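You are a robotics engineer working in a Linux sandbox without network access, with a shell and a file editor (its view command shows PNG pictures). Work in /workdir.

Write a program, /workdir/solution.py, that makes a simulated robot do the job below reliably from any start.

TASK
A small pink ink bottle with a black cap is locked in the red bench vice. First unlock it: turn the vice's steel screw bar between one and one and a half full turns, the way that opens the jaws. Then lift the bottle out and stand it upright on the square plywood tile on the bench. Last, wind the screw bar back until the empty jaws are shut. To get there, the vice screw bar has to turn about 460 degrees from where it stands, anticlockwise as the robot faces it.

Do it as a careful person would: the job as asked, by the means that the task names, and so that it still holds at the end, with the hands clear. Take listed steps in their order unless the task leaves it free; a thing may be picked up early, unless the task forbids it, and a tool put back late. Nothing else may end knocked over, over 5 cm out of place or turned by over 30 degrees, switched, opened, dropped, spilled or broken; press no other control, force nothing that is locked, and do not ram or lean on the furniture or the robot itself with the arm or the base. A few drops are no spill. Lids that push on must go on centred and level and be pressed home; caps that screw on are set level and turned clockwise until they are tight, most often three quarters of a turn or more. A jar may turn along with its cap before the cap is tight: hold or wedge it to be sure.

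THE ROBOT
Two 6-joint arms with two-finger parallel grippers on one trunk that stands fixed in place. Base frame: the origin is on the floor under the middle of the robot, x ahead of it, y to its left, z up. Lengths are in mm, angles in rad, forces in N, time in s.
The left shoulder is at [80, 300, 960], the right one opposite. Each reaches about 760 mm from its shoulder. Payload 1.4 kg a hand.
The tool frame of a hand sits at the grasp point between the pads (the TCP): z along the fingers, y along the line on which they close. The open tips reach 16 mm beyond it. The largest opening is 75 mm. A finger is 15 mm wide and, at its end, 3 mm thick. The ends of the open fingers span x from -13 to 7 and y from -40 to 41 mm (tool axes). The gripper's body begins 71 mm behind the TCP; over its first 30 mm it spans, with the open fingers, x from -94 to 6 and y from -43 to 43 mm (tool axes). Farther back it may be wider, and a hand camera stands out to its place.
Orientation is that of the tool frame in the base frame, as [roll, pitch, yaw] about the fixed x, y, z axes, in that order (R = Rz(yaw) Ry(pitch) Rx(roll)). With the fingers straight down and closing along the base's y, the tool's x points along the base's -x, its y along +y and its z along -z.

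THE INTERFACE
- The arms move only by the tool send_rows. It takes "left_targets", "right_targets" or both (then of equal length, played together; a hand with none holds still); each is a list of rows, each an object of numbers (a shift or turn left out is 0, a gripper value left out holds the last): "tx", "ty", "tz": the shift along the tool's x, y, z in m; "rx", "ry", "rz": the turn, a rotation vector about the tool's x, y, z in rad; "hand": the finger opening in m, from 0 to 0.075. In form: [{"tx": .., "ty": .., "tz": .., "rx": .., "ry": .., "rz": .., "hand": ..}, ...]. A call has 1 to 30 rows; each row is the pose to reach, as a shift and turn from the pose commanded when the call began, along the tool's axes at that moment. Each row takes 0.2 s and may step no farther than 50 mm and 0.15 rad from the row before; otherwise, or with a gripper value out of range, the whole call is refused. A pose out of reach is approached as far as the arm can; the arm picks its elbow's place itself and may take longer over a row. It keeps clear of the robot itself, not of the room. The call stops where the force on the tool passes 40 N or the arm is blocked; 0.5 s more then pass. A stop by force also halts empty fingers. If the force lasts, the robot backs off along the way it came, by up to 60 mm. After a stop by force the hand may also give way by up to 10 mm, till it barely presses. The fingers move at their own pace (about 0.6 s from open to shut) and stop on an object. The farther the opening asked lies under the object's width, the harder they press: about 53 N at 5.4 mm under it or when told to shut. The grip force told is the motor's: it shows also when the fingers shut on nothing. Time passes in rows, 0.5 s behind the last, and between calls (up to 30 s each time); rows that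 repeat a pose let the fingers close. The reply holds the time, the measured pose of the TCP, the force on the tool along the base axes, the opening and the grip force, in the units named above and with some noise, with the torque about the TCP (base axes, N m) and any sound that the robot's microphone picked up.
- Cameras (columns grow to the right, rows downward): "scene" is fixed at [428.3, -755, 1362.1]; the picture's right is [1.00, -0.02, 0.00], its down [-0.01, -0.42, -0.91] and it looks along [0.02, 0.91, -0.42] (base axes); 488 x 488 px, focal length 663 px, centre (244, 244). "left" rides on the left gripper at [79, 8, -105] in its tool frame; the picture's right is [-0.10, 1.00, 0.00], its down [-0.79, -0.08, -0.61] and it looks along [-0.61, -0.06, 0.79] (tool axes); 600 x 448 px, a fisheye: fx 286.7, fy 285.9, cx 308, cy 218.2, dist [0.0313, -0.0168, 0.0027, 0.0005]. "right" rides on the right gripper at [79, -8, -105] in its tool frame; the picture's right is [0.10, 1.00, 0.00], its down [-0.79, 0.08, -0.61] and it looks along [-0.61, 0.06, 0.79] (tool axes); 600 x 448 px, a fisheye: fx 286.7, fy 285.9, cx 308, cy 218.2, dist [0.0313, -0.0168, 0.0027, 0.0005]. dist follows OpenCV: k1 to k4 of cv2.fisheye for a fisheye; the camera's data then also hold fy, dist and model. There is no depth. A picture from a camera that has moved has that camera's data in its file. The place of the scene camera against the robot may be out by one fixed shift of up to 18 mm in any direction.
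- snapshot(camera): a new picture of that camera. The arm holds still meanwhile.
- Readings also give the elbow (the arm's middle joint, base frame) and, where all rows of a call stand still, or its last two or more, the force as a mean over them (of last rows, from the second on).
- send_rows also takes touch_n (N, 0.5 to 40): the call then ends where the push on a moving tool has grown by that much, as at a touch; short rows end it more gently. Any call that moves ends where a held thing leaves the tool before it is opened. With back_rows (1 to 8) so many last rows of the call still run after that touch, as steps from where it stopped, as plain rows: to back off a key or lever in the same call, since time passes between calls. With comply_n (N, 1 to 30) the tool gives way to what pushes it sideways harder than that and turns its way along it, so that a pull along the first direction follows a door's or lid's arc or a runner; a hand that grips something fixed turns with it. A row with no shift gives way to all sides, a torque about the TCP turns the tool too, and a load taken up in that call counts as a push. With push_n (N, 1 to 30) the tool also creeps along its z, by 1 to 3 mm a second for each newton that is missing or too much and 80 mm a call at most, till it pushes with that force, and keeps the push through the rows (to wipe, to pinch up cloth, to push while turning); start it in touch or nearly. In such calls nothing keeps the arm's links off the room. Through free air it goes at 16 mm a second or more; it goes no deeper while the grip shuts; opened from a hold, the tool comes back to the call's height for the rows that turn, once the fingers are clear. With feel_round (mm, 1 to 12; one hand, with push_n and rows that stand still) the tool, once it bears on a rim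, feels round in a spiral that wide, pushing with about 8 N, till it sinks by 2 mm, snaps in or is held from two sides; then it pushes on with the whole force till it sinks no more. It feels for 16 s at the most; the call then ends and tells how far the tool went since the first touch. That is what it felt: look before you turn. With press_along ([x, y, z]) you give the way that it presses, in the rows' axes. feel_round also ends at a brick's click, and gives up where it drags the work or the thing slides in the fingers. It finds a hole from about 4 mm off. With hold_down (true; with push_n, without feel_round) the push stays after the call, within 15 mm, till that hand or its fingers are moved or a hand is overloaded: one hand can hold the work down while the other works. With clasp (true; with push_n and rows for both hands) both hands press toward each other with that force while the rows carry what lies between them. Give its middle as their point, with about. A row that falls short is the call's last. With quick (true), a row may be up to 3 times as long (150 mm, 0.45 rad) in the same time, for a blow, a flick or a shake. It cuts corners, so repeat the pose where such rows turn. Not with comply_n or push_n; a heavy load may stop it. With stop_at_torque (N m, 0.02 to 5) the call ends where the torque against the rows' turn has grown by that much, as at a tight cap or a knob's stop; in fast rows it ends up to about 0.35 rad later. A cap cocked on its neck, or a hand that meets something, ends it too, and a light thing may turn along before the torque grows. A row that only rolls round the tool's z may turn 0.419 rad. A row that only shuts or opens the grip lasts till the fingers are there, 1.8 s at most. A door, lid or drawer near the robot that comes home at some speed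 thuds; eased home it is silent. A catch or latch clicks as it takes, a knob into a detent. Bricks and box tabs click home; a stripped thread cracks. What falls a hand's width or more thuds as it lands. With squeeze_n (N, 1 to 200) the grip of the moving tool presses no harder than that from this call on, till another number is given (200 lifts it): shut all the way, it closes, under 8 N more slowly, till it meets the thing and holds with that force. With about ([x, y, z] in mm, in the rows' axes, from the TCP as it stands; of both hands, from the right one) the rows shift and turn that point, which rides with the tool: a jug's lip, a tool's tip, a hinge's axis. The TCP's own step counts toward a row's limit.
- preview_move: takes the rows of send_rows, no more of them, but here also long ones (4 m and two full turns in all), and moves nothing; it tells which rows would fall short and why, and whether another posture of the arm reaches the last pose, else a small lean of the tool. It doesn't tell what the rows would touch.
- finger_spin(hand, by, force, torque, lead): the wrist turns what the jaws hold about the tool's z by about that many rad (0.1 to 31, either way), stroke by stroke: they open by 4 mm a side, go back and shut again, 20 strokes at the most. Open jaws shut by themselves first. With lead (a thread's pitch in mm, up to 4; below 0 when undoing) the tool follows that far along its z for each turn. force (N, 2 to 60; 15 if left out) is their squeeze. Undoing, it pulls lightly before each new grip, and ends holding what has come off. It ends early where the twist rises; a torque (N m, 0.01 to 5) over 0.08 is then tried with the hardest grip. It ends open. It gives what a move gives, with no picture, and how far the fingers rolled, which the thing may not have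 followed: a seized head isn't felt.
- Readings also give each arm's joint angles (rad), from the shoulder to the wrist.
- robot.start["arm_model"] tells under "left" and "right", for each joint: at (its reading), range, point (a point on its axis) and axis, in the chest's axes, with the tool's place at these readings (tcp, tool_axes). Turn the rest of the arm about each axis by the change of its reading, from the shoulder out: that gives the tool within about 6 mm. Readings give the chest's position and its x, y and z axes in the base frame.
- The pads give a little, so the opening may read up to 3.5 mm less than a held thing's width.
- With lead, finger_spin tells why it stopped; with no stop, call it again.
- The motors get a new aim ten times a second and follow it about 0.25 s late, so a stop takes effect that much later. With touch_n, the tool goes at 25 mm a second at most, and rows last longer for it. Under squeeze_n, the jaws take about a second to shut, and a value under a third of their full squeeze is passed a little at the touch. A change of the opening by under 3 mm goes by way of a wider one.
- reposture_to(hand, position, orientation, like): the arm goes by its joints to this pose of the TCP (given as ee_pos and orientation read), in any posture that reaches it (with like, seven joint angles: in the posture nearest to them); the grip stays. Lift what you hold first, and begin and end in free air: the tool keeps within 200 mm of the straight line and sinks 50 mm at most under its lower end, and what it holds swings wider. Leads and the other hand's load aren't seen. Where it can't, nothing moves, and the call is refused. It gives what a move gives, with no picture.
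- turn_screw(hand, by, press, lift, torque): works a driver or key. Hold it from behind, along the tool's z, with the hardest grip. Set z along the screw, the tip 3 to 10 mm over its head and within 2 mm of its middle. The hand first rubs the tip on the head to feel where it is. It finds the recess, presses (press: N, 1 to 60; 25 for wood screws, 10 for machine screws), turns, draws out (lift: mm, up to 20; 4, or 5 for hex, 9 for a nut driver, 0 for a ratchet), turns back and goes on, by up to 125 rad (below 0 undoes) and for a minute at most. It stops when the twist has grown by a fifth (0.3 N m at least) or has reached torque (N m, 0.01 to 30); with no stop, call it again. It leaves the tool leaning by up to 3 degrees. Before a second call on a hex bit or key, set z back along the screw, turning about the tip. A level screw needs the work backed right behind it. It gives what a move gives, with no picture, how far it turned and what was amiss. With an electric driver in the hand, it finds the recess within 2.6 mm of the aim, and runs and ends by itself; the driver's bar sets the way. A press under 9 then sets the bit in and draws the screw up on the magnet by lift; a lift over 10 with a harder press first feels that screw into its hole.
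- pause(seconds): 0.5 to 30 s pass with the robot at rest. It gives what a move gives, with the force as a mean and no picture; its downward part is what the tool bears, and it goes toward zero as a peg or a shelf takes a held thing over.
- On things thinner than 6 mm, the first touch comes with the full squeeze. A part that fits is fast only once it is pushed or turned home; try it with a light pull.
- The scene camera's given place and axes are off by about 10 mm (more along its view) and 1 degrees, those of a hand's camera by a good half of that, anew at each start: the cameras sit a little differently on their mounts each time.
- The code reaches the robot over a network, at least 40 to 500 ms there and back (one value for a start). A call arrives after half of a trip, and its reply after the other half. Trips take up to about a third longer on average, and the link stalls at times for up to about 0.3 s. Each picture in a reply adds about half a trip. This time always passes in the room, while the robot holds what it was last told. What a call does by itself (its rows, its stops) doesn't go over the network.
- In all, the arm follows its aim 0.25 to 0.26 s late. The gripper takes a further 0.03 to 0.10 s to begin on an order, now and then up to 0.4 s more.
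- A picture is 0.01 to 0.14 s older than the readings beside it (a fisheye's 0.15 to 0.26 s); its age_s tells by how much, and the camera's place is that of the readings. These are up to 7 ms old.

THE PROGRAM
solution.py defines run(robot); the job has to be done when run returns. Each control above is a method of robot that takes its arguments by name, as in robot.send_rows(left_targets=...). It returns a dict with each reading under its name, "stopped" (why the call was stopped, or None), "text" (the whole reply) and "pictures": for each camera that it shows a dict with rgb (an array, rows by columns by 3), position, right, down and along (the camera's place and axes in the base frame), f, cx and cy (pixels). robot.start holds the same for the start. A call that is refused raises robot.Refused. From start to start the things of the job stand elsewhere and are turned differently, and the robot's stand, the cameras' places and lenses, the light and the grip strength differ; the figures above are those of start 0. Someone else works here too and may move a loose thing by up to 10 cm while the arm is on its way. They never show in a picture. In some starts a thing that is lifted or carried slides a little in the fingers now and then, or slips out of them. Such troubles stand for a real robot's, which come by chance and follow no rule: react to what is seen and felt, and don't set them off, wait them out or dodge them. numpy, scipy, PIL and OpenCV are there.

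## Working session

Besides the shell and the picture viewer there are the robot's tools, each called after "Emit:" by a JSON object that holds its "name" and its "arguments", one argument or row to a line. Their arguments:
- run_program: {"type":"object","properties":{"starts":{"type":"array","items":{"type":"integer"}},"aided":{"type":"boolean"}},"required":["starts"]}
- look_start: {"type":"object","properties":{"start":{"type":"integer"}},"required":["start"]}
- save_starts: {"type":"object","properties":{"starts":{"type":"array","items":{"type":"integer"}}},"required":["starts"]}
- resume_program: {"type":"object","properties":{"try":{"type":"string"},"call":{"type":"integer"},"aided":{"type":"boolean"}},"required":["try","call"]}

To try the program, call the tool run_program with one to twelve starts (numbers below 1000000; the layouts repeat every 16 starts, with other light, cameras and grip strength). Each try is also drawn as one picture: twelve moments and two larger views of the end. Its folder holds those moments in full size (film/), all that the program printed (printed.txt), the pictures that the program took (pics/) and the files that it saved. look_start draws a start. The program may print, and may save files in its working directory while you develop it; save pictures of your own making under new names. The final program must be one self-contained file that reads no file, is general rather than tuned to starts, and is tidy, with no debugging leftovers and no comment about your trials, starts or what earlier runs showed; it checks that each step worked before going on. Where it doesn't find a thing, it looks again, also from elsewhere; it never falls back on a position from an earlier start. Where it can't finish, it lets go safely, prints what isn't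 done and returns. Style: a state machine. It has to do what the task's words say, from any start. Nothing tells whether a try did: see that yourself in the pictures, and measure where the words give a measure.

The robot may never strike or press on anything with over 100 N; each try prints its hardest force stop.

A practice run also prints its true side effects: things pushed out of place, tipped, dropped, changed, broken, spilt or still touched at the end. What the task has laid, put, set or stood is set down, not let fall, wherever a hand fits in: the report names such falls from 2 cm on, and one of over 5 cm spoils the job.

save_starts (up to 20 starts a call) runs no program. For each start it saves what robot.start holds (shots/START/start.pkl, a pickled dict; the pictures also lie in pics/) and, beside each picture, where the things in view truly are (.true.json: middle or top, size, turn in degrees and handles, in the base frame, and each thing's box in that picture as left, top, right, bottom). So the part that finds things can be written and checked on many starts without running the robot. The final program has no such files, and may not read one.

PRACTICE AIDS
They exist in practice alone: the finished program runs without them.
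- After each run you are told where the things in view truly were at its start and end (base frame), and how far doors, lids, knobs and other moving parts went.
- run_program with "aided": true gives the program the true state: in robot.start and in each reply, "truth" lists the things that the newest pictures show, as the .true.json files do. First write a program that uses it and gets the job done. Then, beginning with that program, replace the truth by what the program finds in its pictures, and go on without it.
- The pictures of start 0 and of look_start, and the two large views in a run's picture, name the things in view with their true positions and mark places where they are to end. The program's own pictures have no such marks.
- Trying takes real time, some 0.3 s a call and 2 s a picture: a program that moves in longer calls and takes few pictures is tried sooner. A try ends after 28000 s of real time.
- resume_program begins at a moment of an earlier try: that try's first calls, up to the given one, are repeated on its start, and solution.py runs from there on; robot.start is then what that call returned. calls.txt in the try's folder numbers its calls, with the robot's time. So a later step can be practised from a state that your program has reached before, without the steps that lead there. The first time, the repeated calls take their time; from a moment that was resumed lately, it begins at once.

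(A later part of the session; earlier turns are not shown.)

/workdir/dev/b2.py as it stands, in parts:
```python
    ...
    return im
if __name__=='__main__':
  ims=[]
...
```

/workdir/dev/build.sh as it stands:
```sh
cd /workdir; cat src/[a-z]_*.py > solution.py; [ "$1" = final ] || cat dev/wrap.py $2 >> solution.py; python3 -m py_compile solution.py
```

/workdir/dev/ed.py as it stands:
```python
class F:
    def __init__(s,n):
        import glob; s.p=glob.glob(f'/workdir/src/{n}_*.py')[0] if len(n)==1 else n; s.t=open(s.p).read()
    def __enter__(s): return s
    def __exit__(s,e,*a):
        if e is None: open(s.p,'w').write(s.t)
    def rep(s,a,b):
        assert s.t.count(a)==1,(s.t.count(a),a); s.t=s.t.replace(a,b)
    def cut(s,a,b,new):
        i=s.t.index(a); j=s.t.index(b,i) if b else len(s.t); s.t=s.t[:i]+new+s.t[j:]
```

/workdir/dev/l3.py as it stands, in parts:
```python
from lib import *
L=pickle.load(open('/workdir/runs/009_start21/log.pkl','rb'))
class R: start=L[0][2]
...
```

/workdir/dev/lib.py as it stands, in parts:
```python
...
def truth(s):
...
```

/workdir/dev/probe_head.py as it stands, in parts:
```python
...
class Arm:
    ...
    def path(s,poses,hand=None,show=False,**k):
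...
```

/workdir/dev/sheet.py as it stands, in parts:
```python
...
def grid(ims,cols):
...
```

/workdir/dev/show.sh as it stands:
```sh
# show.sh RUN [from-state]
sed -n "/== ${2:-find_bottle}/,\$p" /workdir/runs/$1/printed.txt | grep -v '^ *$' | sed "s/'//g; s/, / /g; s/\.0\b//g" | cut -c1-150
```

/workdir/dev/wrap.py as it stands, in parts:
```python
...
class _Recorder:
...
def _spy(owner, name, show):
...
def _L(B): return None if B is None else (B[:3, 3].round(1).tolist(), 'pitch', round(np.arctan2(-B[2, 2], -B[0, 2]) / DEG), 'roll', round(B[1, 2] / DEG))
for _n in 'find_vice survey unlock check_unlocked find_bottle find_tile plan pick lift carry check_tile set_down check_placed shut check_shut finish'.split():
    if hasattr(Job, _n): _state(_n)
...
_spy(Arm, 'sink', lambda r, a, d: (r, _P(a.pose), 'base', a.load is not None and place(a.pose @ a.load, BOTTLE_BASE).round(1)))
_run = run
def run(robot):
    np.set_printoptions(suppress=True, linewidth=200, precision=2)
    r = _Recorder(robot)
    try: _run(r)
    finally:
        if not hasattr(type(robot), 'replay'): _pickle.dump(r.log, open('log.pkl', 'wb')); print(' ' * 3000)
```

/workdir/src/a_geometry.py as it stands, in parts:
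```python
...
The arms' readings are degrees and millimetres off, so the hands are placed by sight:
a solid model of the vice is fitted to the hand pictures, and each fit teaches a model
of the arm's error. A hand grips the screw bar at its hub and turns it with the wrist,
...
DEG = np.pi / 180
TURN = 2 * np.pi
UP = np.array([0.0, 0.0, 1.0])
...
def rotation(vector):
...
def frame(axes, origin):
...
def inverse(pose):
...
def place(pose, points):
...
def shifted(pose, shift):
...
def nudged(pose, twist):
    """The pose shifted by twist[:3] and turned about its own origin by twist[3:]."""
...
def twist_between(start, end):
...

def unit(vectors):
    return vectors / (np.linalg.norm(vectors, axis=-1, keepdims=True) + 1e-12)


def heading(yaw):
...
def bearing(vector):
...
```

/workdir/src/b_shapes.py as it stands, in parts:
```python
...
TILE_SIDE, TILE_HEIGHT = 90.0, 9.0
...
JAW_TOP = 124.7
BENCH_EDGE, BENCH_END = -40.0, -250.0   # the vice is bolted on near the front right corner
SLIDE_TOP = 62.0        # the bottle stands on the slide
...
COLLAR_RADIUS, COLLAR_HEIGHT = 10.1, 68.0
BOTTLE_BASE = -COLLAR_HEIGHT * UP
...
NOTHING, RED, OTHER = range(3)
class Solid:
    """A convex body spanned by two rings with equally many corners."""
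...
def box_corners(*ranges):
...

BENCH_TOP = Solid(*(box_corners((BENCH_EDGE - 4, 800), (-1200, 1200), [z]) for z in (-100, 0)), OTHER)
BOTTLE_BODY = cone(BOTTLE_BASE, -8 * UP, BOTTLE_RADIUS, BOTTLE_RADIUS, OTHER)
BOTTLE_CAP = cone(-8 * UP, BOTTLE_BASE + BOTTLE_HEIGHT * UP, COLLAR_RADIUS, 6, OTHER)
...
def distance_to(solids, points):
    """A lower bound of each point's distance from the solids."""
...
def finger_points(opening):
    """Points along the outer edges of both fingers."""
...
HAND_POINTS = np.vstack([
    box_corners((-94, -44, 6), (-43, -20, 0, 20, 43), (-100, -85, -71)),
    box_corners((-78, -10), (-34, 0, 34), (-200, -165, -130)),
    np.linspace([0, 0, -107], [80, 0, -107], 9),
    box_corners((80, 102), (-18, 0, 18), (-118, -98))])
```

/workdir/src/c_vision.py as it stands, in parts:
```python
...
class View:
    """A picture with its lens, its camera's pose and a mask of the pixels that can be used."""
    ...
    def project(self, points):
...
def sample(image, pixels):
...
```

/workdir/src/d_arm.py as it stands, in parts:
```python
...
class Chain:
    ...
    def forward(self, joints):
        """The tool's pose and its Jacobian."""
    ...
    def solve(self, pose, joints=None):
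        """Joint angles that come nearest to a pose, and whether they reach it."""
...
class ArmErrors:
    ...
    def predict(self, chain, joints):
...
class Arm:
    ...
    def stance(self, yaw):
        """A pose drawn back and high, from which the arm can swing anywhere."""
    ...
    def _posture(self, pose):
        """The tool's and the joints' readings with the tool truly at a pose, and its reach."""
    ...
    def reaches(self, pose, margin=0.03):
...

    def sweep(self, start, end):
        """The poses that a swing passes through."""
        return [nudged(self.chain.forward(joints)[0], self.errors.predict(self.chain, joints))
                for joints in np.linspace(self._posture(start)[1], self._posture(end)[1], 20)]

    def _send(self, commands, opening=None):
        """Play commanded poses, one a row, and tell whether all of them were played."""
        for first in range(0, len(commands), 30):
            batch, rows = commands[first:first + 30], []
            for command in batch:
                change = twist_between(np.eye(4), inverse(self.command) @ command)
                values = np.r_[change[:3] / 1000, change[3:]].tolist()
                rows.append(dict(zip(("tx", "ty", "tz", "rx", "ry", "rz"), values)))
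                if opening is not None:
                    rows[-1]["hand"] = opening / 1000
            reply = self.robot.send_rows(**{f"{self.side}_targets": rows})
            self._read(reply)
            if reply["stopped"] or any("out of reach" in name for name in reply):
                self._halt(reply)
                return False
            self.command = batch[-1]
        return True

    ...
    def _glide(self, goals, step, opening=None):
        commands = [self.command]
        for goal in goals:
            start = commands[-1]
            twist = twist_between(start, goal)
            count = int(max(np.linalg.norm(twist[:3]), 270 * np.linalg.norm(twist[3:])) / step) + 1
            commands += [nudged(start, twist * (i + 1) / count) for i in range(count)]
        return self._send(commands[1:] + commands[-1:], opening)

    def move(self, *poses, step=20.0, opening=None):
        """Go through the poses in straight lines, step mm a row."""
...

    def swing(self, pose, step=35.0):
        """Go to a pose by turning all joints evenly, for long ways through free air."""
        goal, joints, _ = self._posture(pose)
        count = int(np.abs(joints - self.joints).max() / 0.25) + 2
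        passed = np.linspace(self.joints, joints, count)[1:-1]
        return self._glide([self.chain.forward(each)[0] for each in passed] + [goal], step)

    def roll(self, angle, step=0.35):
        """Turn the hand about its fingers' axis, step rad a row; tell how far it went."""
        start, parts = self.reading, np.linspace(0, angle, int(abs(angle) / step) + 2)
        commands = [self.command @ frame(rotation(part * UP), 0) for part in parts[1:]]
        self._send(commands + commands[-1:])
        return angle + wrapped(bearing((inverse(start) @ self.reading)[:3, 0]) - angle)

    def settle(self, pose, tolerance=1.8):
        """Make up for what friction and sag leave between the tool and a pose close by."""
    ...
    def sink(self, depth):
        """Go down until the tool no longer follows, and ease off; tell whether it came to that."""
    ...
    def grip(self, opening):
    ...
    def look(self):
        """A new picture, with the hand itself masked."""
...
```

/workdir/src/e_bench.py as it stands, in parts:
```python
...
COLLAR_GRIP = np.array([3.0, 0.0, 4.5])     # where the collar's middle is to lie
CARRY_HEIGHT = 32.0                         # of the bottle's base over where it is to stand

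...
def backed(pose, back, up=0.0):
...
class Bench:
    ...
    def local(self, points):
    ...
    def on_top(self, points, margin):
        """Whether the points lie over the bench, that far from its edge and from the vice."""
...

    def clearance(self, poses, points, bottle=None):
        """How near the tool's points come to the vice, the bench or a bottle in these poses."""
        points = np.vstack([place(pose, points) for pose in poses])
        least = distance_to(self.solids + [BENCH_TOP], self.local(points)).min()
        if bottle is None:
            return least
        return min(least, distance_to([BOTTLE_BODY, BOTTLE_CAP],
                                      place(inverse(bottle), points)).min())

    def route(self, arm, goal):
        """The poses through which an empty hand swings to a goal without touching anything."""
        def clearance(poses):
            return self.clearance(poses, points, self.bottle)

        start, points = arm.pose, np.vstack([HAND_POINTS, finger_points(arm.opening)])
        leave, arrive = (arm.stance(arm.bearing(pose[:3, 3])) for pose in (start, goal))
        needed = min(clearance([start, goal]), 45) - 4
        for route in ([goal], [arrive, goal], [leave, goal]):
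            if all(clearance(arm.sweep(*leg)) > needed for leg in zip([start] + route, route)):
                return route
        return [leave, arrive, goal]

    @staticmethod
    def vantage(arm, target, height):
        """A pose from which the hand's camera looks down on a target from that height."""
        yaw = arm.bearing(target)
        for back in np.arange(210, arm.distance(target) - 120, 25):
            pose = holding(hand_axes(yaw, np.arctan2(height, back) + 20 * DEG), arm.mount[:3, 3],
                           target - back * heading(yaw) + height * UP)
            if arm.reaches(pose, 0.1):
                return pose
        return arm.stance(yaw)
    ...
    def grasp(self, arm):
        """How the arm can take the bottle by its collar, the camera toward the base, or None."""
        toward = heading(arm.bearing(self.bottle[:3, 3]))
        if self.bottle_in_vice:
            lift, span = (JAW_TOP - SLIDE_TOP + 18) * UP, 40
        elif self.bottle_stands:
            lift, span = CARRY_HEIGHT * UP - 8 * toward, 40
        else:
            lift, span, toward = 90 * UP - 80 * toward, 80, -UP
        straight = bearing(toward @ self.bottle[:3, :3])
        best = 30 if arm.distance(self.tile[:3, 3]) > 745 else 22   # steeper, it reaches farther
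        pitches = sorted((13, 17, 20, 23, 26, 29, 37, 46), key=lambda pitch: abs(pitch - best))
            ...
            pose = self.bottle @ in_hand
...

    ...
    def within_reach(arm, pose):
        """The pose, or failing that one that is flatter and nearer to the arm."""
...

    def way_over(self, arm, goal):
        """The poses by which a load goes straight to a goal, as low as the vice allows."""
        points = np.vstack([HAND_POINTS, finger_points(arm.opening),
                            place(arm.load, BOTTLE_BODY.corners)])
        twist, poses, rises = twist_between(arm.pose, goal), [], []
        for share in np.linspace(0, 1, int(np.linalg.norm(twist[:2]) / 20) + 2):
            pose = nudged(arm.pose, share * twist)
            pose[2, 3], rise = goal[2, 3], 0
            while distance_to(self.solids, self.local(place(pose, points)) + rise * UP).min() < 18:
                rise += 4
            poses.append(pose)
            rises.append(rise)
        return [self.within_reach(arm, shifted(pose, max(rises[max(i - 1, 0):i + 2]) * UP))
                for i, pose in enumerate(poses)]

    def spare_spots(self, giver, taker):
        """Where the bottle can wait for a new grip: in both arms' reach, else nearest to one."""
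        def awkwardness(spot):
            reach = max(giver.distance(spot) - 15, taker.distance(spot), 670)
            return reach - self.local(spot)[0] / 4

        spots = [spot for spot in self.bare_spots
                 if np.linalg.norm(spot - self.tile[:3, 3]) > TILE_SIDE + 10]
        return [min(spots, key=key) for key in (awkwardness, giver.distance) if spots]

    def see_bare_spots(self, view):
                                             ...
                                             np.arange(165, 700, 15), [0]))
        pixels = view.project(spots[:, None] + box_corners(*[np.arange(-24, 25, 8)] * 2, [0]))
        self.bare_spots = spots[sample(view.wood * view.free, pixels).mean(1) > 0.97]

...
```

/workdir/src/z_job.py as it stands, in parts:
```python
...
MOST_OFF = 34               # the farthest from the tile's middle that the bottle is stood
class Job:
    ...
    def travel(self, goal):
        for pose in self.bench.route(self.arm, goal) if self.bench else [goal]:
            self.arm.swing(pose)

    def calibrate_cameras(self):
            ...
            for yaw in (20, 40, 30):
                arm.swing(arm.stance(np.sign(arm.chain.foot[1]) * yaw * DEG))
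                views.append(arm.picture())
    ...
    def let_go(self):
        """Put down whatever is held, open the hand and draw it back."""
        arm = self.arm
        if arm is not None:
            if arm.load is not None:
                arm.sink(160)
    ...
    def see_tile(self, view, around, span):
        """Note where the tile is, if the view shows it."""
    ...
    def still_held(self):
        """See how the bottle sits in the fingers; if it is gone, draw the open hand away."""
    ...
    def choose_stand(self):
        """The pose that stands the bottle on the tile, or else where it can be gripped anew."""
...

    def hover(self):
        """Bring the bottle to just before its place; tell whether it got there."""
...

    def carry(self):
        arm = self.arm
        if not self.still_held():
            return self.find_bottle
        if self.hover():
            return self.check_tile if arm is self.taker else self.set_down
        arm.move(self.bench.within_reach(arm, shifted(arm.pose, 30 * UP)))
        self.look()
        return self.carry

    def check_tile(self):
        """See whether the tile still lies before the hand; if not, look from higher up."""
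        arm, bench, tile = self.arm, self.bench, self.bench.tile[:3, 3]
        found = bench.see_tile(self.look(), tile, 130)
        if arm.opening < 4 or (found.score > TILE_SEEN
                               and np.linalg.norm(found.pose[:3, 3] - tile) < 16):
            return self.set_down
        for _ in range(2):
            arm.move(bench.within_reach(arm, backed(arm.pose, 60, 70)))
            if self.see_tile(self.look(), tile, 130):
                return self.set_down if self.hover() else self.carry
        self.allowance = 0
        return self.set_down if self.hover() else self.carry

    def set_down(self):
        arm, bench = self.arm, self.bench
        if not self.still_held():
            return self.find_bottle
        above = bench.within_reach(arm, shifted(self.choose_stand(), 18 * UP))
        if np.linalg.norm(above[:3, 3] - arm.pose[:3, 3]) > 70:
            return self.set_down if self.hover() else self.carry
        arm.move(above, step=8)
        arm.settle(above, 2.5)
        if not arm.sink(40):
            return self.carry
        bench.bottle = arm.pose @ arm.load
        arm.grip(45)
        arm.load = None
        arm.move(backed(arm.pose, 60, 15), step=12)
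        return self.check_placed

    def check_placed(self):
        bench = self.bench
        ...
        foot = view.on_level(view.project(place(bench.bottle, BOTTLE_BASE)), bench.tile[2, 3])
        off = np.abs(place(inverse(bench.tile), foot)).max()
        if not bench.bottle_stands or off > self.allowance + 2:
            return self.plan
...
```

View /workdir/dev/z.png

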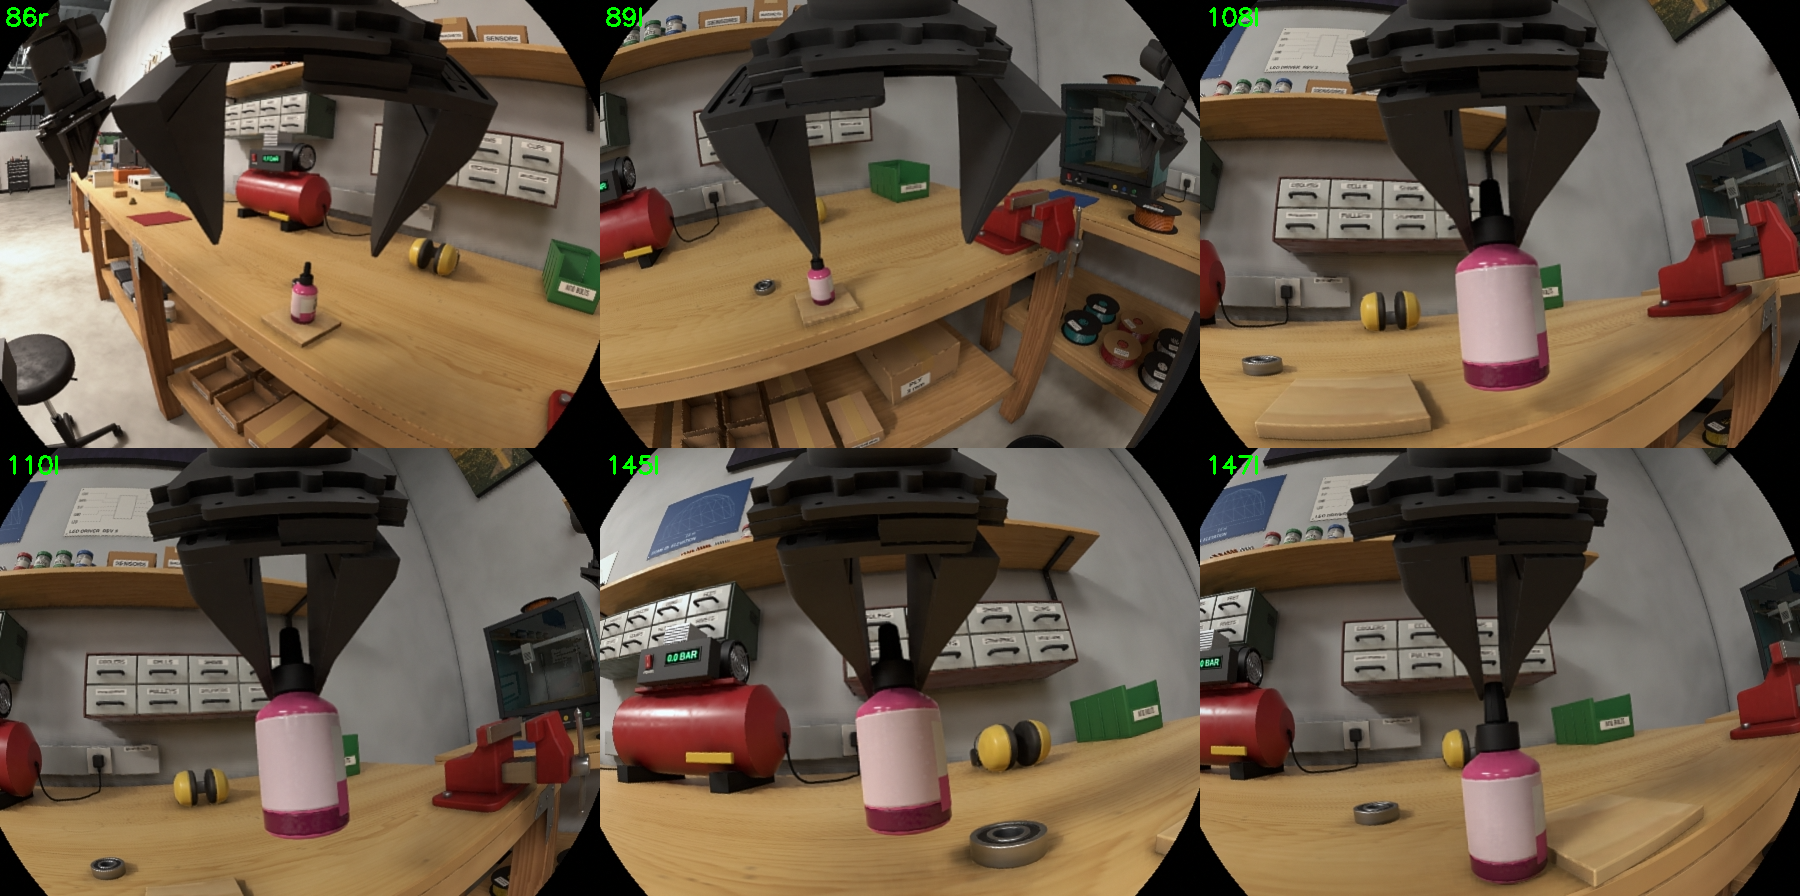

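```bash
cd /workdir/dev; export OMP_NUM_THREADS=1; cat > e2.py <<'E'
from ed import F
with F('a') as f:
    f.rep('''def unit(vectors):''','''def steps_between(start, end, step):
    """Poses on the straight way to the end, at most that far apart; 1 rad counts as 270 mm."""
    twist = twist_between(start, end)
    count = int(max(np.linalg.norm(twist[:3]), 270 * np.linalg.norm(twist[3:])) / step) + 1
    return [nudged(start, twist * (i + 1) / count) for i in range(count)]


def unit(vectors):''')
with F('b') as f:
    f.rep('''BENCH_TOP = Solid(*(box_corners((BENCH_EDGE - 4, 800), (-1200, 1200), [z]) for z in (-100, 0)), OTHER)
''','''def block(xs, ys, zs):
    return Solid(*(box_corners(xs, ys, [z]) for z in zs), OTHER)


BENCH_TOP = block((BENCH_EDGE - 4, 800), (-1200, 1200), (-100, 0))
TILE = block(*[(-TILE_SIDE / 2, TILE_SIDE / 2)] * 2, (-TILE_HEIGHT, 0))
''')
with F('d') as f:
    f.cut('    def sweep(','    def _send(','''    def way(self, start, end):
        """Poses that lead to the end: straight if the arm can, else with joints turning evenly."""
        poses = steps_between(start, end, 30)
        if all(self.reaches(pose, 0) for pose in poses):
            return poses
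        passed = np.linspace(self._posture(start)[1], self._posture(end)[1], len(poses) + 1)
        return [nudged(self.chain.forward(joints)[0], self.errors.predict(self.chain, joints))
                for joints in passed[1:]]

''')
    f.rep('''            start = commands[-1]
            twist = twist_between(start, goal)
            count = int(max(np.linalg.norm(twist[:3]), 270 * np.linalg.norm(twist[3:])) / step) + 1
            commands += [nudged(start, twist * (i + 1) / count) for i in range(count)]
''','''            commands += steps_between(commands[-1], goal, step)
''')
    f.cut('    def swing(','    def roll(','''    def carry(self, poses):
        """Go through the poses bit by bit, making up for sag; tell whether the grip held."""
        opening = self.opening
        for first in range(0, len(poses), 2):
            sag = np.clip(self.command[2, 3] - self.reading[2, 3], 0, 12)
            moved = self.move(*(shifted(pose, sag * UP) for pose in poses[first:first + 2]), step=25)
            if not moved or self.opening < opening - 3:
                return False
        return True

''')
with F('e') as f:
    f.rep("CARRY_HEIGHT = 32.0                         # of the bottle's base over where it is to stand","CARRY_HEIGHT = 24.0                         # of the bottle's base over whatever it passes")
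    f.cut('    def route(','    @staticmethod\n    def vantage','''    def route(self, arm, goal):
        """The poses by which an empty hand goes to a goal without touching anything."""
        start, points = arm.pose, np.vstack([HAND_POINTS, finger_points(arm.opening)])
        leave, arrive = (arm.stance(arm.bearing(pose[:3, 3])) for pose in (start, goal))
        needed = min(self.clearance([start, goal], points, self.bottle), 45) - 4
        routes = []
        for stops in ([goal], [arrive, goal], [leave, goal], [leave, arrive, goal]):
            poses = [pose for leg in zip([start] + stops, stops) for pose in arm.way(*leg)]
            routes.append((self.clearance(poses, points, self.bottle), poses))
            if routes[-1][0] > needed:
                break
        return max(routes, key=lambda route: route[0])[1]

''')
    f.rep("(JAW_TOP - SLIDE_TOP + 18) * UP","(JAW_TOP - SLIDE_TOP + 18) * UP")
    f.cut('    def way_over(','    def spare_spots(','''    def way_over(self, arm, goal):
        """The poses by which a load goes straight to over a goal, low over what lies between."""
        def gap(pose):
            return min(self.clearance([pose], points),
                       distance_to([TILE], place(inverse(self.tile) @ pose, points)).min())

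        points = np.vstack([HAND_POINTS, finger_points(arm.opening),
                            place(arm.load, BOTTLE_BODY.corners)])
        start = shifted(arm.pose, (goal - arm.pose)[2, 3] * UP)
        poses = [start] + steps_between(start, goal, 20)
        rises = [next(rise for rise in itertools.count(0, 2)
                      if gap(shifted(pose, rise * UP)) > CARRY_HEIGHT) for pose in poses]
        return [self.within_reach(arm, shifted(pose, max(rises[max(i - 1, 0):i + 2]) * UP))
                for i, pose in enumerate(poses)]

''')
    f.rep('''            return reach - self.local(spot)[0] / 4

        spots = [spot for spot in self.bare_spots
                 if np.linalg.norm(spot - self.tile[:3, 3]) > TILE_SIDE + 10]
''','''            return reach - min(self.local(spot)[0], 50) / 4 + self.local(spot)[1] / 30

        spots = [spot for spot in self.bare_spots if self.off_tile(spot) > TILE_SIDE]
''')
    f.rep("np.arange(-24, 25, 8)","np.arange(-35, 36, 7)")
    f.rep('''    def clearance(self''','''    def off_tile(self, point):
        """How far a point lies from the tile's middle, square to its sides."""
        return np.abs(place(inverse(self.tile), point)[:2]).max()

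    def clearance(self''')
with F('z') as f:
    f.rep('''        for pose in self.bench.route(self.arm, goal) if self.bench else [goal]:
            self.arm.swing(pose)
''','''        arm = self.arm
        arm.move(*self.bench.route(arm, goal) if self.bench else arm.way(arm.pose, goal), step=35)
''')
    f.rep("arm.swing(arm.stance(np.sign(arm.chain.foot[1]) * yaw * DEG))","arm.move(arm.stance(np.sign(arm.chain.foot[1]) * yaw * DEG), step=35)")
    f.cut('    def hover(','    def check_placed(','''    def carry(self):
        """Bring the bottle to just before its place."""
        arm, bench = self.arm, self.bench
        if not self.still_held():
            return self.find_bottle
        base = place(bench.bottle, BOTTLE_BASE)
        on_flat = bench.on_top(base, 25) and not MOST_OFF < bench.off_tile(base) < 62
        if arm.opening < 1.5 * COLLAR_RADIUS and on_flat and bench.bottle[2, 2] > np.cos(15 * DEG):
            return self.set_down    # it hangs by its nozzle and needs a new grip
        goal = self.choose_stand()
        if not arm.carry(bench.way_over(arm, shifted(goal, -30 * heading(bearing(goal[:3, 2]))))):
            return self.carry
        return self.check_tile if arm is self.taker and self.allowance else self.aim

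    def check_tile(self):
        """See whether the tile still lies before the hand; if not, look from farther back."""
        arm, bench, tile = self.arm, self.bench, self.bench.tile
        if self.see_tile(self.look(), tile[:3, 3], 130):
            if np.linalg.norm(twist_between(tile, bench.tile)[:3]) > 16:
                return self.carry
            bench.tile = tile
            return self.aim
        for _ in range(2):
            steeper = backed(arm.pose, 55) @ frame(rotation([0, 14 * DEG, 0]), 0)
            arm.carry([bench.within_reach(arm, steeper)])
            if self.see_tile(self.look(), tile[:3, 3], 130):
                return self.carry
        self.allowance = 0
        return self.carry

    def aim(self):
        arm = self.arm
        if not self.still_held():
            return self.find_bottle
        above = self.bench.within_reach(arm, shifted(self.choose_stand(), 18 * UP))
        if np.linalg.norm(above[:3, 3] - arm.pose[:3, 3]) > 70:
            return self.carry
        arm.move(above, step=8)
        arm.settle(above, 2.5)
        return self.set_down

    def set_down(self):
        arm = self.arm
        if not arm.sink(45):
            return self.carry
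        if not self.still_held():
            return self.find_bottle
        if not self.bench.bottle_stands:
            return self.carry
        arm.grip(45)
        arm.load = None
        arm.move(backed(arm.pose, 60, 15), step=12)
        return self.check_placed

''')
    f.rep('''        off = np.abs(place(inverse(bench.tile), foot)).max()
        if not bench.bottle_stands or off > self.allowance + 2:''','''        if not bench.bottle_stands or bench.off_tile(foot) > self.allowance + 2:''')
with F('wrap.py') as f:
    f.rep("carry check_tile set_down","carry check_tile aim set_down")
    f.rep("_run = run\n",'''_tiles = []
def _st(r, b, view, around, span):
    _tiles.append(dict(i=len(_R[0].log) - 1, pose=view.pose, free=np.packbits(view.free > 0.5), vice=b.vice, tile=b.tile, around=around, span=span, score=r.score))
_spy(Bench, 'see_tile', _st)
_spy(Bench, 'route', lambda r, b, arm, goal: (lambda c: c < 25 and (len(r), round(c)))(b.clearance(r, np.vstack([HAND_POINTS, finger_points(arm.opening)]), b.bottle)))
_R = []
_run = run
''')
    f.rep("    r = _Recorder(robot)\n","    r = _Recorder(robot); _R.append(r)\n")
    f.rep("_pickle.dump(r.log, open('log.pkl', 'wb'));","_pickle.dump(r.log, open('log.pkl', 'wb')); _pickle.dump(_tiles, open('tiles.pkl', 'wb'));")
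E
python3 e2.py; cd ..; sh dev/build.sh; df -h /workdir | tail -1; du -sh runs
```

```text
/dev/vda        252G  3.2G   78G   4% /
1.6G	runs
```

Emit:
{"name": "run_program", "arguments": {
  "starts": [0,13,24,1,2,5],
  "aided": true
}}

```text
start 0: the program ran to its end; ended at 546 s after 315 calls; force stops 0; side effects: none; picture: runs/012_start0/film.png
truly, at the start (base frame, mm): vice screw bar middle [462.0, -300.0, 946.0], turned to 2340.0 degrees (shut 0.0, open 200.0); settled ink bottle middle [553.0, -300.0, 1010.0], turned 0.0 degrees; plywood tile middle [609.0, 163.0, 904.0], turned 88.0 degrees; vice jaw middle [537.0, -300.0, 970.0], slid to 39.0 (shut 0.0, open 80.0); new ball bearing middle [716.0, 259.0, 906.0], turned -90.0 degrees
truly, at the end (base frame, mm): vice screw bar middle [501.0, -300.0, 946.0], turned to -0.0 degrees (shut 0.0, open 200.0); settled ink bottle middle [612.0, 167.0, 956.0], turned 26.0 degrees; plywood tile middle [609.0, 163.0, 904.0], turned 88.0 degrees; vice jaw middle [576.0, -300.0, 970.0], slid to 0.0 (shut 0.0, open 80.0)
truly, parts that move: vice screw bar turns from 0 (shut) to 200 (open) degrees: 2340 at the start, -0 to 2797.6 on the way, -0 at the end; vice jaw slides from 0 (shut) to 80 (open) mm: 39 at the start, -0 to 46.6 on the way, 0 at the end

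start 13: the program ran to its end; ended at 398 s after 263 calls; force stops 0; side effects: none; picture: runs/012_start13/film.png
truly, at the start (base frame, mm): vice screw bar middle [462.0, -300.0, 946.0], turned to 2340.0 degrees (shut 0.0, open 200.0); settled ink bottle middle [553.0, -300.0, 1010.0], turned 0.0 degrees; plywood tile middle [775.0, -22.0, 904.0], turned -132.0 degrees; vice jaw middle [537.0, -300.0, 970.0], slid to 39.0 (shut 0.0, open 80.0); new ball bearing middle [761.0, 130.0, 906.0], turned -90.0 degrees
truly, at the end (base frame, mm): vice screw bar middle [501.0, -300.0, 946.0], turned to -0.0 degrees (shut 0.0, open 200.0); settled ink bottle middle [769.0, -29.0, 956.0], turned 19.0 degrees; plywood tile middle [775.0, -22.0, 904.0], turned -132.0 degrees; vice jaw middle [576.0, -300.0, 970.0], slid to -0.0 (shut 0.0, open 80.0)
truly, parts that move: vice screw bar turns from 0 (shut) to 200 (open) degrees: 2340 at the start, -0 to 2796.7 on the way, -0 at the end; vice jaw slides from 0 (shut) to 80 (open) mm: 39 at the start, 0 to 46.6 on the way, -0 at the end

start 24: the program ran to its end; ended at 481 s after 280 calls; force stops 0; side effects: none; picture: runs/012_start24/film.png
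truly, at the start (base frame, mm): vice screw bar middle [512.0, -300.0, 946.0], turned to 2340.0 degrees (shut 0.0, open 200.0); settled ink bottle middle [603.0, -300.0, 1010.0], turned 0.0 degrees; plywood tile middle [781.0, 16.0, 904.0], turned 91.0 degrees; damp filament spool middle [140.0, -856.0, 932.0], turned -180.0 degrees; new filament spool middle [440.0, -826.0, 932.0], turned -180.0 degrees
truly, at the end (base frame, mm): vice screw bar middle [551.0, -300.0, 946.0], turned to -0.0 degrees (shut 0.0, open 200.0); settled ink bottle middle [770.0, 24.0, 956.0], turned 32.0 degrees; plywood tile middle [781.0, 16.0, 904.0], turned 91.0 degrees; vice jaw middle [626.0, -300.0, 970.0], slid to -0.0 (shut 0.0, open 80.0)
truly, parts that move: vice screw bar turns from 0 (shut) to 200 (open) degrees: 2340 at the start, -0 to 2799.1 on the way, -0 at the end; vice jaw slides from 0 (shut) to 80 (open) mm: 39 at the start, -0 to 46.7 on the way, -0 at the end

start 1: the program ran to its end; ended at 496 s after 280 calls; force stops 0; side effects: none; picture: runs/012_start1/film.png
truly, at the start (base frame, mm): vice screw bar middle [574.0, 8.0, 946.0], turned to 2340.0 degrees (shut 0.0, open 200.0); settled ink bottle middle [638.0, 73.0, 1010.0], turned 45.0 degrees; plywood tile middle [619.0, 448.0, 904.0], turned -180.0 degrees; new ball bearing middle [531.0, 573.0, 906.0], turned -45.0 degrees; vice jaw middle [627.0, 61.0, 970.0], slid to 39.0 (shut 0.0, open 80.0)
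truly, at the end (base frame, mm): vice screw bar middle [569.0, 3.0, 946.0], turned to 2801.3 degrees (shut 0.0, open 200.0); settled ink bottle middle [629.0, 295.0, 948.0], turned 59.0 degrees; plywood tile middle [619.0, 448.0, 904.0], turned -180.0 degrees; new ball bearing middle [531.0, 573.0, 906.0], turned -45.0 degrees
truly, parts that move: vice screw bar turns from 0 (shut) to 200 (open) degrees: 2340 at the start, 2340 to 2801.4 on the way, 2801.3 at the end; vice jaw slides from 0 (shut) to 80 (open) mm: 39 at the start, 39 to 46.7 on the way, 46.7 at the end

start 2: the program ran to its end; ended at 705 s after 456 calls; force stops 0; side effects: none; picture: runs/012_start2/film.png
truly, at the start (base frame, mm): vice screw bar middle [512.0, -300.0, 946.0], turned to 2340.0 degrees (shut 0.0, open 200.0); settled ink bottle middle [603.0, -300.0, 1010.0], turned 0.0 degrees; plywood tile middle [732.0, -83.0, 904.0], turned 164.0 degrees; damp filament spool middle [140.0, -856.0, 932.0], turned -180.0 degrees; new filament spool middle [440.0, -826.0, 932.0], turned -180.0 degrees; new ball bearing middle [766.0, 239.0, 906.0], turned -90.0 degrees
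truly, at the end (base frame, mm): vice screw bar middle [551.0, -300.0, 946.0], turned to -0.0 degrees (shut 0.0, open 200.0); settled ink bottle middle [734.0, -80.0, 956.0], turned 19.0 degrees; plywood tile middle [733.0, -83.0, 904.0], turned 164.0 degrees; vice jaw middle [626.0, -300.0, 970.0], slid to -0.0 (shut 0.0, open 80.0); new filament spool middle [440.0, -826.0, 932.0], turned -180.0 degrees
truly, parts that move: vice screw bar turns from 0 (shut) to 200 (open) degrees: 2340 at the start, -0 to 2798.5 on the way, -0 at the end; vice jaw slides from 0 (shut) to 80 (open) mm: 39 at the start, 0 to 46.6 on the way, -0 at the end

start 5: the program ran to its end; ended at 485 s after 304 calls; force stops 0; side effects: none; picture: runs/012_start5/film.png
truly, at the start (base frame, mm): vice screw bar middle [612.0, -200.0, 946.0], turned to 2340.0 degrees (shut 0.0, open 200.0); settled ink bottle middle [703.0, -200.0, 1010.0], turned 0.0 degrees; plywood tile middle [821.0, 152.0, 904.0], turned 177.0 degrees; vice jaw middle [687.0, -200.0, 970.0], slid to 39.0 (shut 0.0, open 80.0)
truly, at the end (base frame, mm): vice screw bar middle [651.0, -200.0, 946.0], turned to -0.0 degrees (shut 0.0, open 200.0); settled ink bottle middle [818.0, 152.0, 956.0], turned 38.0 degrees; plywood tile middle [821.0, 152.0, 904.0], turned 177.0 degrees; vice jaw middle [726.0, -200.0, 970.0], slid to 0.0 (shut 0.0, open 80.0)
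truly, parts that move: vice screw bar turns from 0 (shut) to 200 (open) degrees: 2340 at the start, -0 to 2799 on the way, -0 at the end; vice jaw slides from 0 (shut) to 80 (open) mm: 39 at the start, -0 to 46.7 on the way, 0 at the end
```

```bash
cd /workdir/dev; cat > seq.sh <<'E'
for r in /workdir/runs/$1*; do echo "$(basename $r): $(grep -a '^==\|^Stopped\|!!' $r/printed.txt | awk '{print ($1=="==")?$2:($1=="Stopped:")?$0:$1}' | uniq -c | awk '{n=$1; $1=""; printf "%s%s", $0, (n>1?"*"n:"")}' | sed 's/find_vice survey //; s/check_/c_/g; s/find_/f_/g')"; done
E
sh seq.sh 012; sh show.sh 012_start1 find_tile | grep -v 'fit_vice\|settle\|grasp\|stand' | head -75
```

```text
012_start0:  unlock*3 c_unlocked f_bottle f_tile plan pick carry f_bottle f_tile plan pick carry c_tile aim set_down c_placed plan pick carry set_down c_placed shut*16 c_shut c_placed
012_start1:  unlock*3 c_unlocked f_bottle f_tile plan pick carry c_tile carry aim set_down c_placed plan pick carry c_tile carry aim set_down c_placed plan pick carry c_tile carry aim set_down c_placed plan pick carry c_tile carry aim set_down c_placed plan pick Stopped: too many attempts at carry. Not done: stand the bottle on the tile; shut the vice.
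012_start13:  unlock*3 c_unlocked f_bottle f_tile plan pick carry c_tile aim set_down c_placed shut*16 c_shut c_placed
012_start2:  unlock !![21] unlock*2 !![38] c_unlocked f_bottle f_tile plan pick carry c_tile aim set_down c_placed f_tile plan pick carry c_tile aim set_down c_placed f_tile plan pick carry c_tile aim set_down c_placed f_tile plan pick carry c_tile aim set_down c_placed shut*16 c_shut c_placed f_tile plan pick carry c_tile aim set_down c_placed f_tile plan pick carry c_tile aim set_down c_placed
012_start24:  unlock*3 c_unlocked f_bottle f_tile plan pick carry aim set_down c_placed plan pick carry c_tile aim set_down c_placed shut*16 c_shut c_placed
012_start5:  unlock*3 c_unlocked f_bottle f_tile plan pick carry aim set_down c_placed plan pick carry c_tile aim set_down c_placed shut*16 c_shut c_placed
== find_tile t 88.5 cpu 6 (turned 458) right
  [49s] (bottle [633 67 1010] 0) (d tile [619 448 904] 0)
      find_tile 0.55 [624. 493. 909.]
  [51l] (bottle [633 67 1010] 0) (d tile [619 448 904] 0)
      find_tile 0.84 [632. 427. 909.]
== plan t 96.7 cpu 7 (turned 458) left
  [53l] (bottle [633 67 1010] 0) (d tile [619 448 904] 0)
      find_tile 1.1 [633. 426. 909.]
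== pick t 102.2 cpu 10 (turned 458) left
  [55l] (bottle [633 67 1010] 0) (d tile [619 448 904] 0)
      see_bottle 0.73 ([651.9 44.7 1030] yaw 0 pitch -90)
  [57l] (bottle [633 67 1010] 0) (d tile [619 448 904] 0)
  [59l] (bottle [633 67 1010] 0) (d tile [619 448 904] 0)
      grip 19 ([650.1 45.5 1034.1] yaw -24 pitch 22.8)
== carry t 131.2 cpu 12 (turned 458) left
  [70l] (bottle [631 71 1088] 1) (d tile [619 448 904] 0)
      still_held 19 ([3.7 -0.3 -2] pitch 24 roll 1)
== check_tile t 149 cpu 12 (turned 458) left
  [81l] (bottle [573 436 981] 4) (d tile [619 448 904] 0)
      find_tile 0.6 [635. 429. 909.]
  [83l] (bottle [519 422 1007] 19) (d tile [619 448 904] 0)
      find_tile 0.47 [630. 431. 909.]
  [85l] (bottle [474 410 1058] 33) (d tile [619 448 904] 0)
      find_tile 0.44 [632. 431. 909.]
== carry t 154.5 cpu 13 (turned 458) left
  [86l] (bottle [474 410 1058] 33) (d tile [619 448 904] 0)
      still_held 19 ([3.9 -0.2 -3] pitch 25 roll 1)
== aim t 165.1 cpu 14 (turned 458) left
  [92l] (bottle [534 247 975] 4) (d tile [619 448 904] 0)
      still_held 19 ([3.9 -0.3 -2.3] pitch 24 roll 1)
== set_down t 169.9 cpu 14 (turned 458) left
      sink True ([594 219.2 971.1] yaw -9 pitch 21.9) base [592.7 219.3 900.4]
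  [100l] (bottle [574 241 948] 1) (d tile [619 448 904] 0)
      still_held 19 ([4.2 -0.2 -2.7] pitch 24 roll 1)
== check_placed t 183.8 cpu 14 (turned 458) left
  [105l] (bottle [575 242 948] 0) (d tile [619 448 904] 0)
      see_bottle 0.58 ([590.8 222 968.3] yaw 96 pitch -89.9)
      find_tile 1.12 [632. 429. 909.]
== plan t 189.2 cpu 15 (turned 458) left
  [107l] (bottle [575 242 948] 0) (d tile [619 448 904] 0)
      find_tile 1.09 [635. 425. 909.]
== pick t 195.8 cpu 18 (turned 458) left
  [109l] (bottle [575 242 948] 0) (d tile [619 448 904] 0)
      see_bottle 0.59 ([591.1 221 967.5] yaw 63 pitch -89.9)
  [111l] (bottle [575 242 948] 0) (d tile [619 448 904] 0)
      see_bottle 0.67 ([592 221.2 967.6] yaw 138 pitch -89.5)
  [113l] (bottle [575 242 948] 0) (d tile [619 448 904] 0)
      see_bottle 0.67 ([591.7 221.2 967.5] yaw 138 pitch -89.5)
      grip 19.7 ([589.9 221.7 974] yaw -9 pitch 22.3)
== carry t 221.5 cpu 21 (turned 458) left
  [122l] (bottle [565 243 969] 1) (d tile [619 448 904] 0)
      still_held 19.7 ([5.5 -0.2 2.9] pitch 24 roll 1)
== check_tile t 231.9 cpu 22 (turned 458) left
  [129l] (bottle [579 433 982] 3) (d tile [619 448 904] 0)
      find_tile 0.47 [624. 428. 909.]
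  [131l] (bottle [522 419 998] 18) (d tile [619 448 904] 0)
      find_tile 0.49 [628. 429. 909.]
  [133l] (bottle [474 408 1046] 32) (d tile [619 448 904] 0)
      find_tile 0.45 [628. 431. 909.]
== carry t 237.4 cpu 23 (turned 458) left
  [134l] (bottle [474 408 1046] 32) (d tile [619 448 904] 0)
      still_held 19.7 ([5.5 -0.1 2] pitch 25 roll 1)
== aim t 247.6 cpu 23 (turned 458) left
  [140l] (bottle [589 297 973] 4) (d tile [619 448 904] 0)
      still_held 19.7 ([5.4 -0.2 2.8] pitch 24 roll 1)
== set_down t 252 cpu 23 (turned 458) left
      sink True ([646.8 273.9 973.8] yaw -3 pitch 21.7) base [650.6 273.9 899.9]
  [149l] (bottle [632 296 948] 0) (d tile [619 448 904] 0)
      still_held 19.7 ([5.5 -0.2 3.5] pitch 23 roll 0)
== check_placed t 267.9 cpu 24 (turned 458) left
  [154l] (bottle [632 297 948] 0) (d tile [619 448 904] 0)
      see_bottle 0.6 ([650.1 276 966.3] yaw -16 pitch -90)
      find_tile 1.21 [631. 426. 909.]
== plan t 272.5 cpu 25 (turned 458) left
  [156l] (bottle [632 297 948] 0) (d tile [619 448 904] 0)
```

```bash
cd /workdir/dev; export OMP_NUM_THREADS=1; cat > td.py <<'E'
from lib import *
import os
def tile_views(pattern):
    for d in sorted(glob.glob(f'/workdir/runs/{pattern}')):
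        if not os.path.exists(d+'/tiles.pkl'): continue
        if not os.path.exists(d+'/tv.pkl'):
            L=pickle.load(open(d+'/log.pkl','rb')); T=pickle.load(open(d+'/tiles.pkl','rb'))
            for t in T:
                t['cam'],t['pic']=list(L[t['i']][2]['pictures'].items())[0]
            pickle.dump(T,open(d+'/tv.pkl','wb'))
        s=int(d.split('start')[-1]); V,th=truth(s); tt=th['plywood tile']
        for t in pickle.load(open(d+'/tv.pkl','rb')):
            v=View(t['pic']); v.pose=t['pose']; v.raw=t['pic']['rgb']
            v.free=np.unpackbits(t['free'])[:v.free.size].reshape(v.free.shape).astype(np.float32)
            t['true']=t['vice']@inverse(V)@frame(rotation(tt['yaw']*DEG*UP),[*tt['centre'][:2],909])
            t['name']=d.split('/')[-1].replace('_start','s')+f":{t['i']}{t['cam'][0]}"
            yield v,t
if __name__=='__main__':
    import sys
    from sheet import grid
    ims=[]
    for v,t in tile_views(sys.argv[1]):
        if t['score']>float(sys.argv[2]): continue
        c=v.project(t['true'][:3,3]); r=int(np.ptp(v.project(place(t['true'],TILE.corners)),axis=0).max()*0.9)
        im=cv2.getRectSubPix(v.raw,(2*r,int(1.4*r)),tuple(map(float,np.clip(c,0,[v.raw.shape[1]-1,v.raw.shape[0]-1]))))[...,::-1]
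        if t['cam']!='scene': im=im[::-1,::-1]
        im=cv2.resize(im,(280,196),interpolation=cv2.INTER_CUBIC); cv2.putText(im,f"{t['name']} {t['score']:.2f}",(3,15),0,0.5,(0,255,0),2); ims.append(im)
    print(len(ims)); cv2.imwrite('z.png',grid(ims[:30],6))
E
python3 td.py '012*' 0.85
```

```text
48
```

View /workdir/dev/z.png

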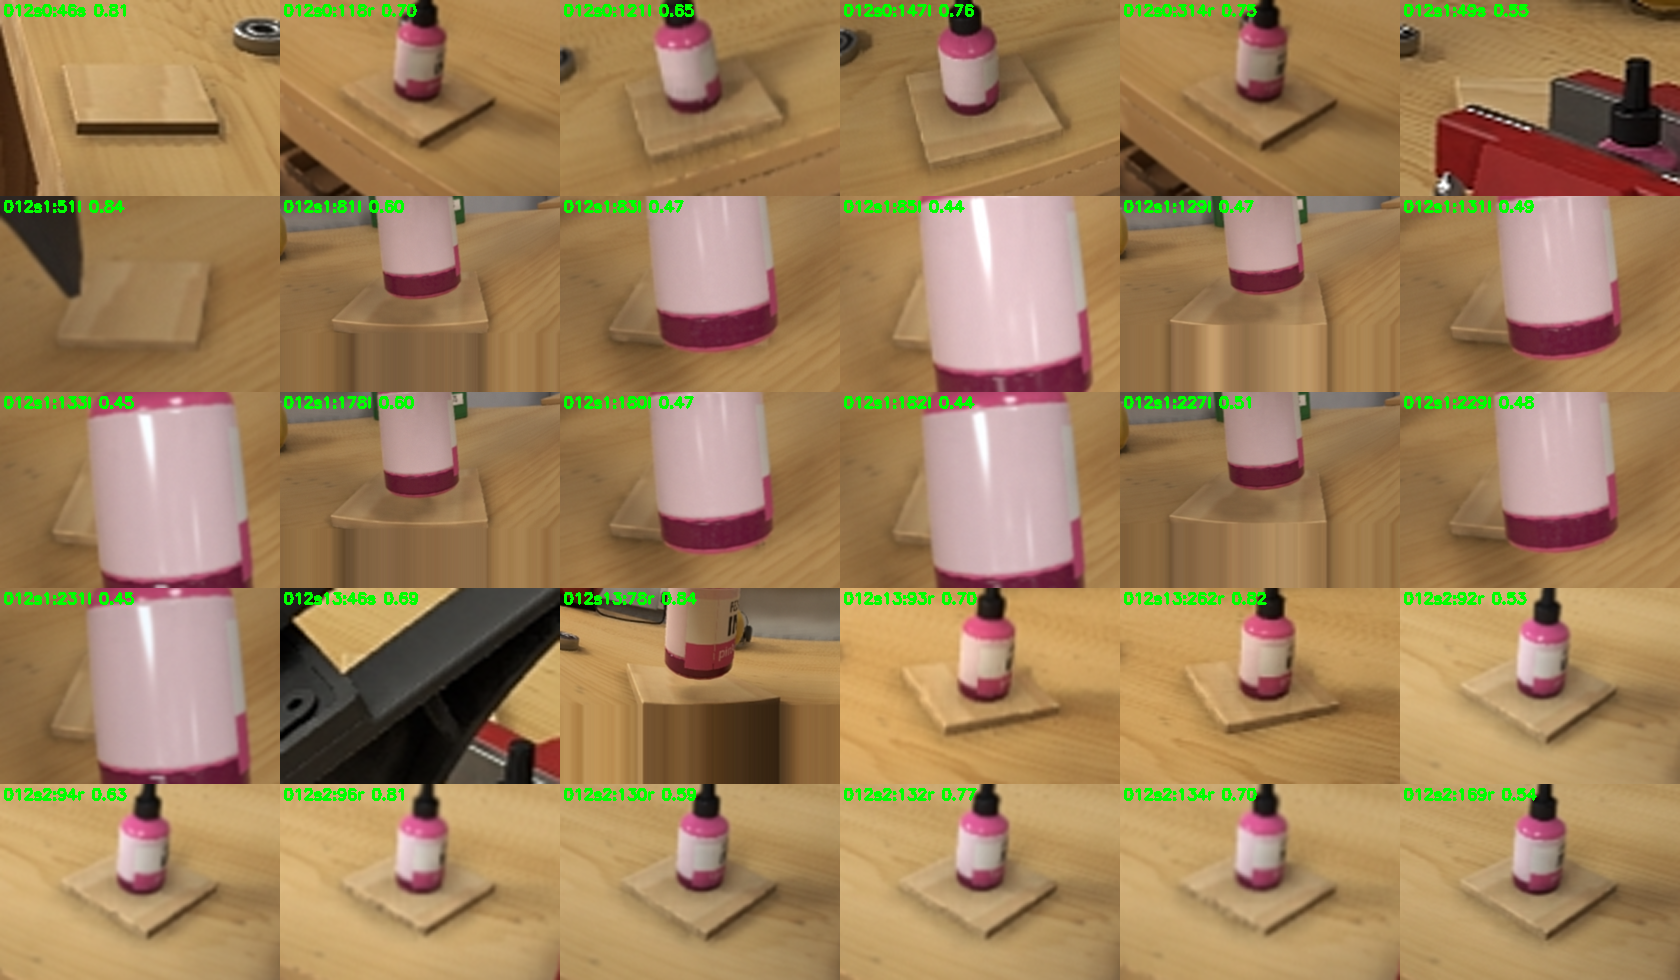

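```bash
cd /workdir/dev; export OMP_NUM_THREADS=1; cat > td2.py <<'E'
from td import *
from sheet import grid
D=[];N=[];ims=[]
rng=np.random.default_rng(0)
def con(v,T):
    lg=np.log(v.rgb+10); out=[]
    for k in range(4):
        R=T@frame(rotation(k*TURN/4*UP),0)
        m=[]
        for xs in (np.arange(24,38,2),np.arange(56,72,2)):
            px=v.project(place(R,box_corners(xs,np.arange(-36,37,3),[0]))); w=np.floor(sample(v.free*v.wood,px)+.01)
            if w.mean()<0.3: break
            m.append(w@sample(lg,px)/w.sum())
        else: out.append(m[0]-m[1])
    return out
for n,(v,t) in enumerate(tile_views('012*')):
    if t['cam']=='scene': continue
    c=con(v,t['true']); D+=c
    for _ in range(6):
        a=rng.uniform(0,TURN); T=nudged(t['true'],np.r_[150*heading(a),0,0,a])
        if place(inverse(t['vice']),T[:3,3])[0]>50: N+=con(v,T)
    if n%4==0:
        st=np.arange(-140,140,1.); P=place(t['true'],np.stack([*np.meshgrid(st,st,indexing='ij'),np.zeros((280,280))],-1)); px=v.project(P)
        r,g,b=np.moveaxis(np.log(sample(v.rgb,px)+10),2,0); h=0.67*r+0.33*b-g; fr=sample(v.free*v.wood,px)>0.5
        im=np.clip(128+(h-np.median(h[fr]))*2500,0,255)*fr; ims.append(np.dstack([im]*3).astype(np.uint8))
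D=np.array(D);N=np.array(N);np.set_printoptions(precision=3)
print(D.mean(0),D.std(0),N.std(0)); C=(np.cov(D.T)+np.cov(N.T))/2; w=np.linalg.solve(C,D.mean(0)); w/=np.abs(w).max(); print(w,(D@w).mean(),(D@w).std(),(N@w).std())
cv2.imwrite('z.png',grid(ims[:18],6))
E
python3 td2.py
```

```text
[0.036 0.07  0.172] [0.087 0.096 0.102] [0.059 0.063 0.067]
[ 0.564 -1.     0.5  ] 0.036695717034523095 0.008551551668653732 0.0051158921670220155
```

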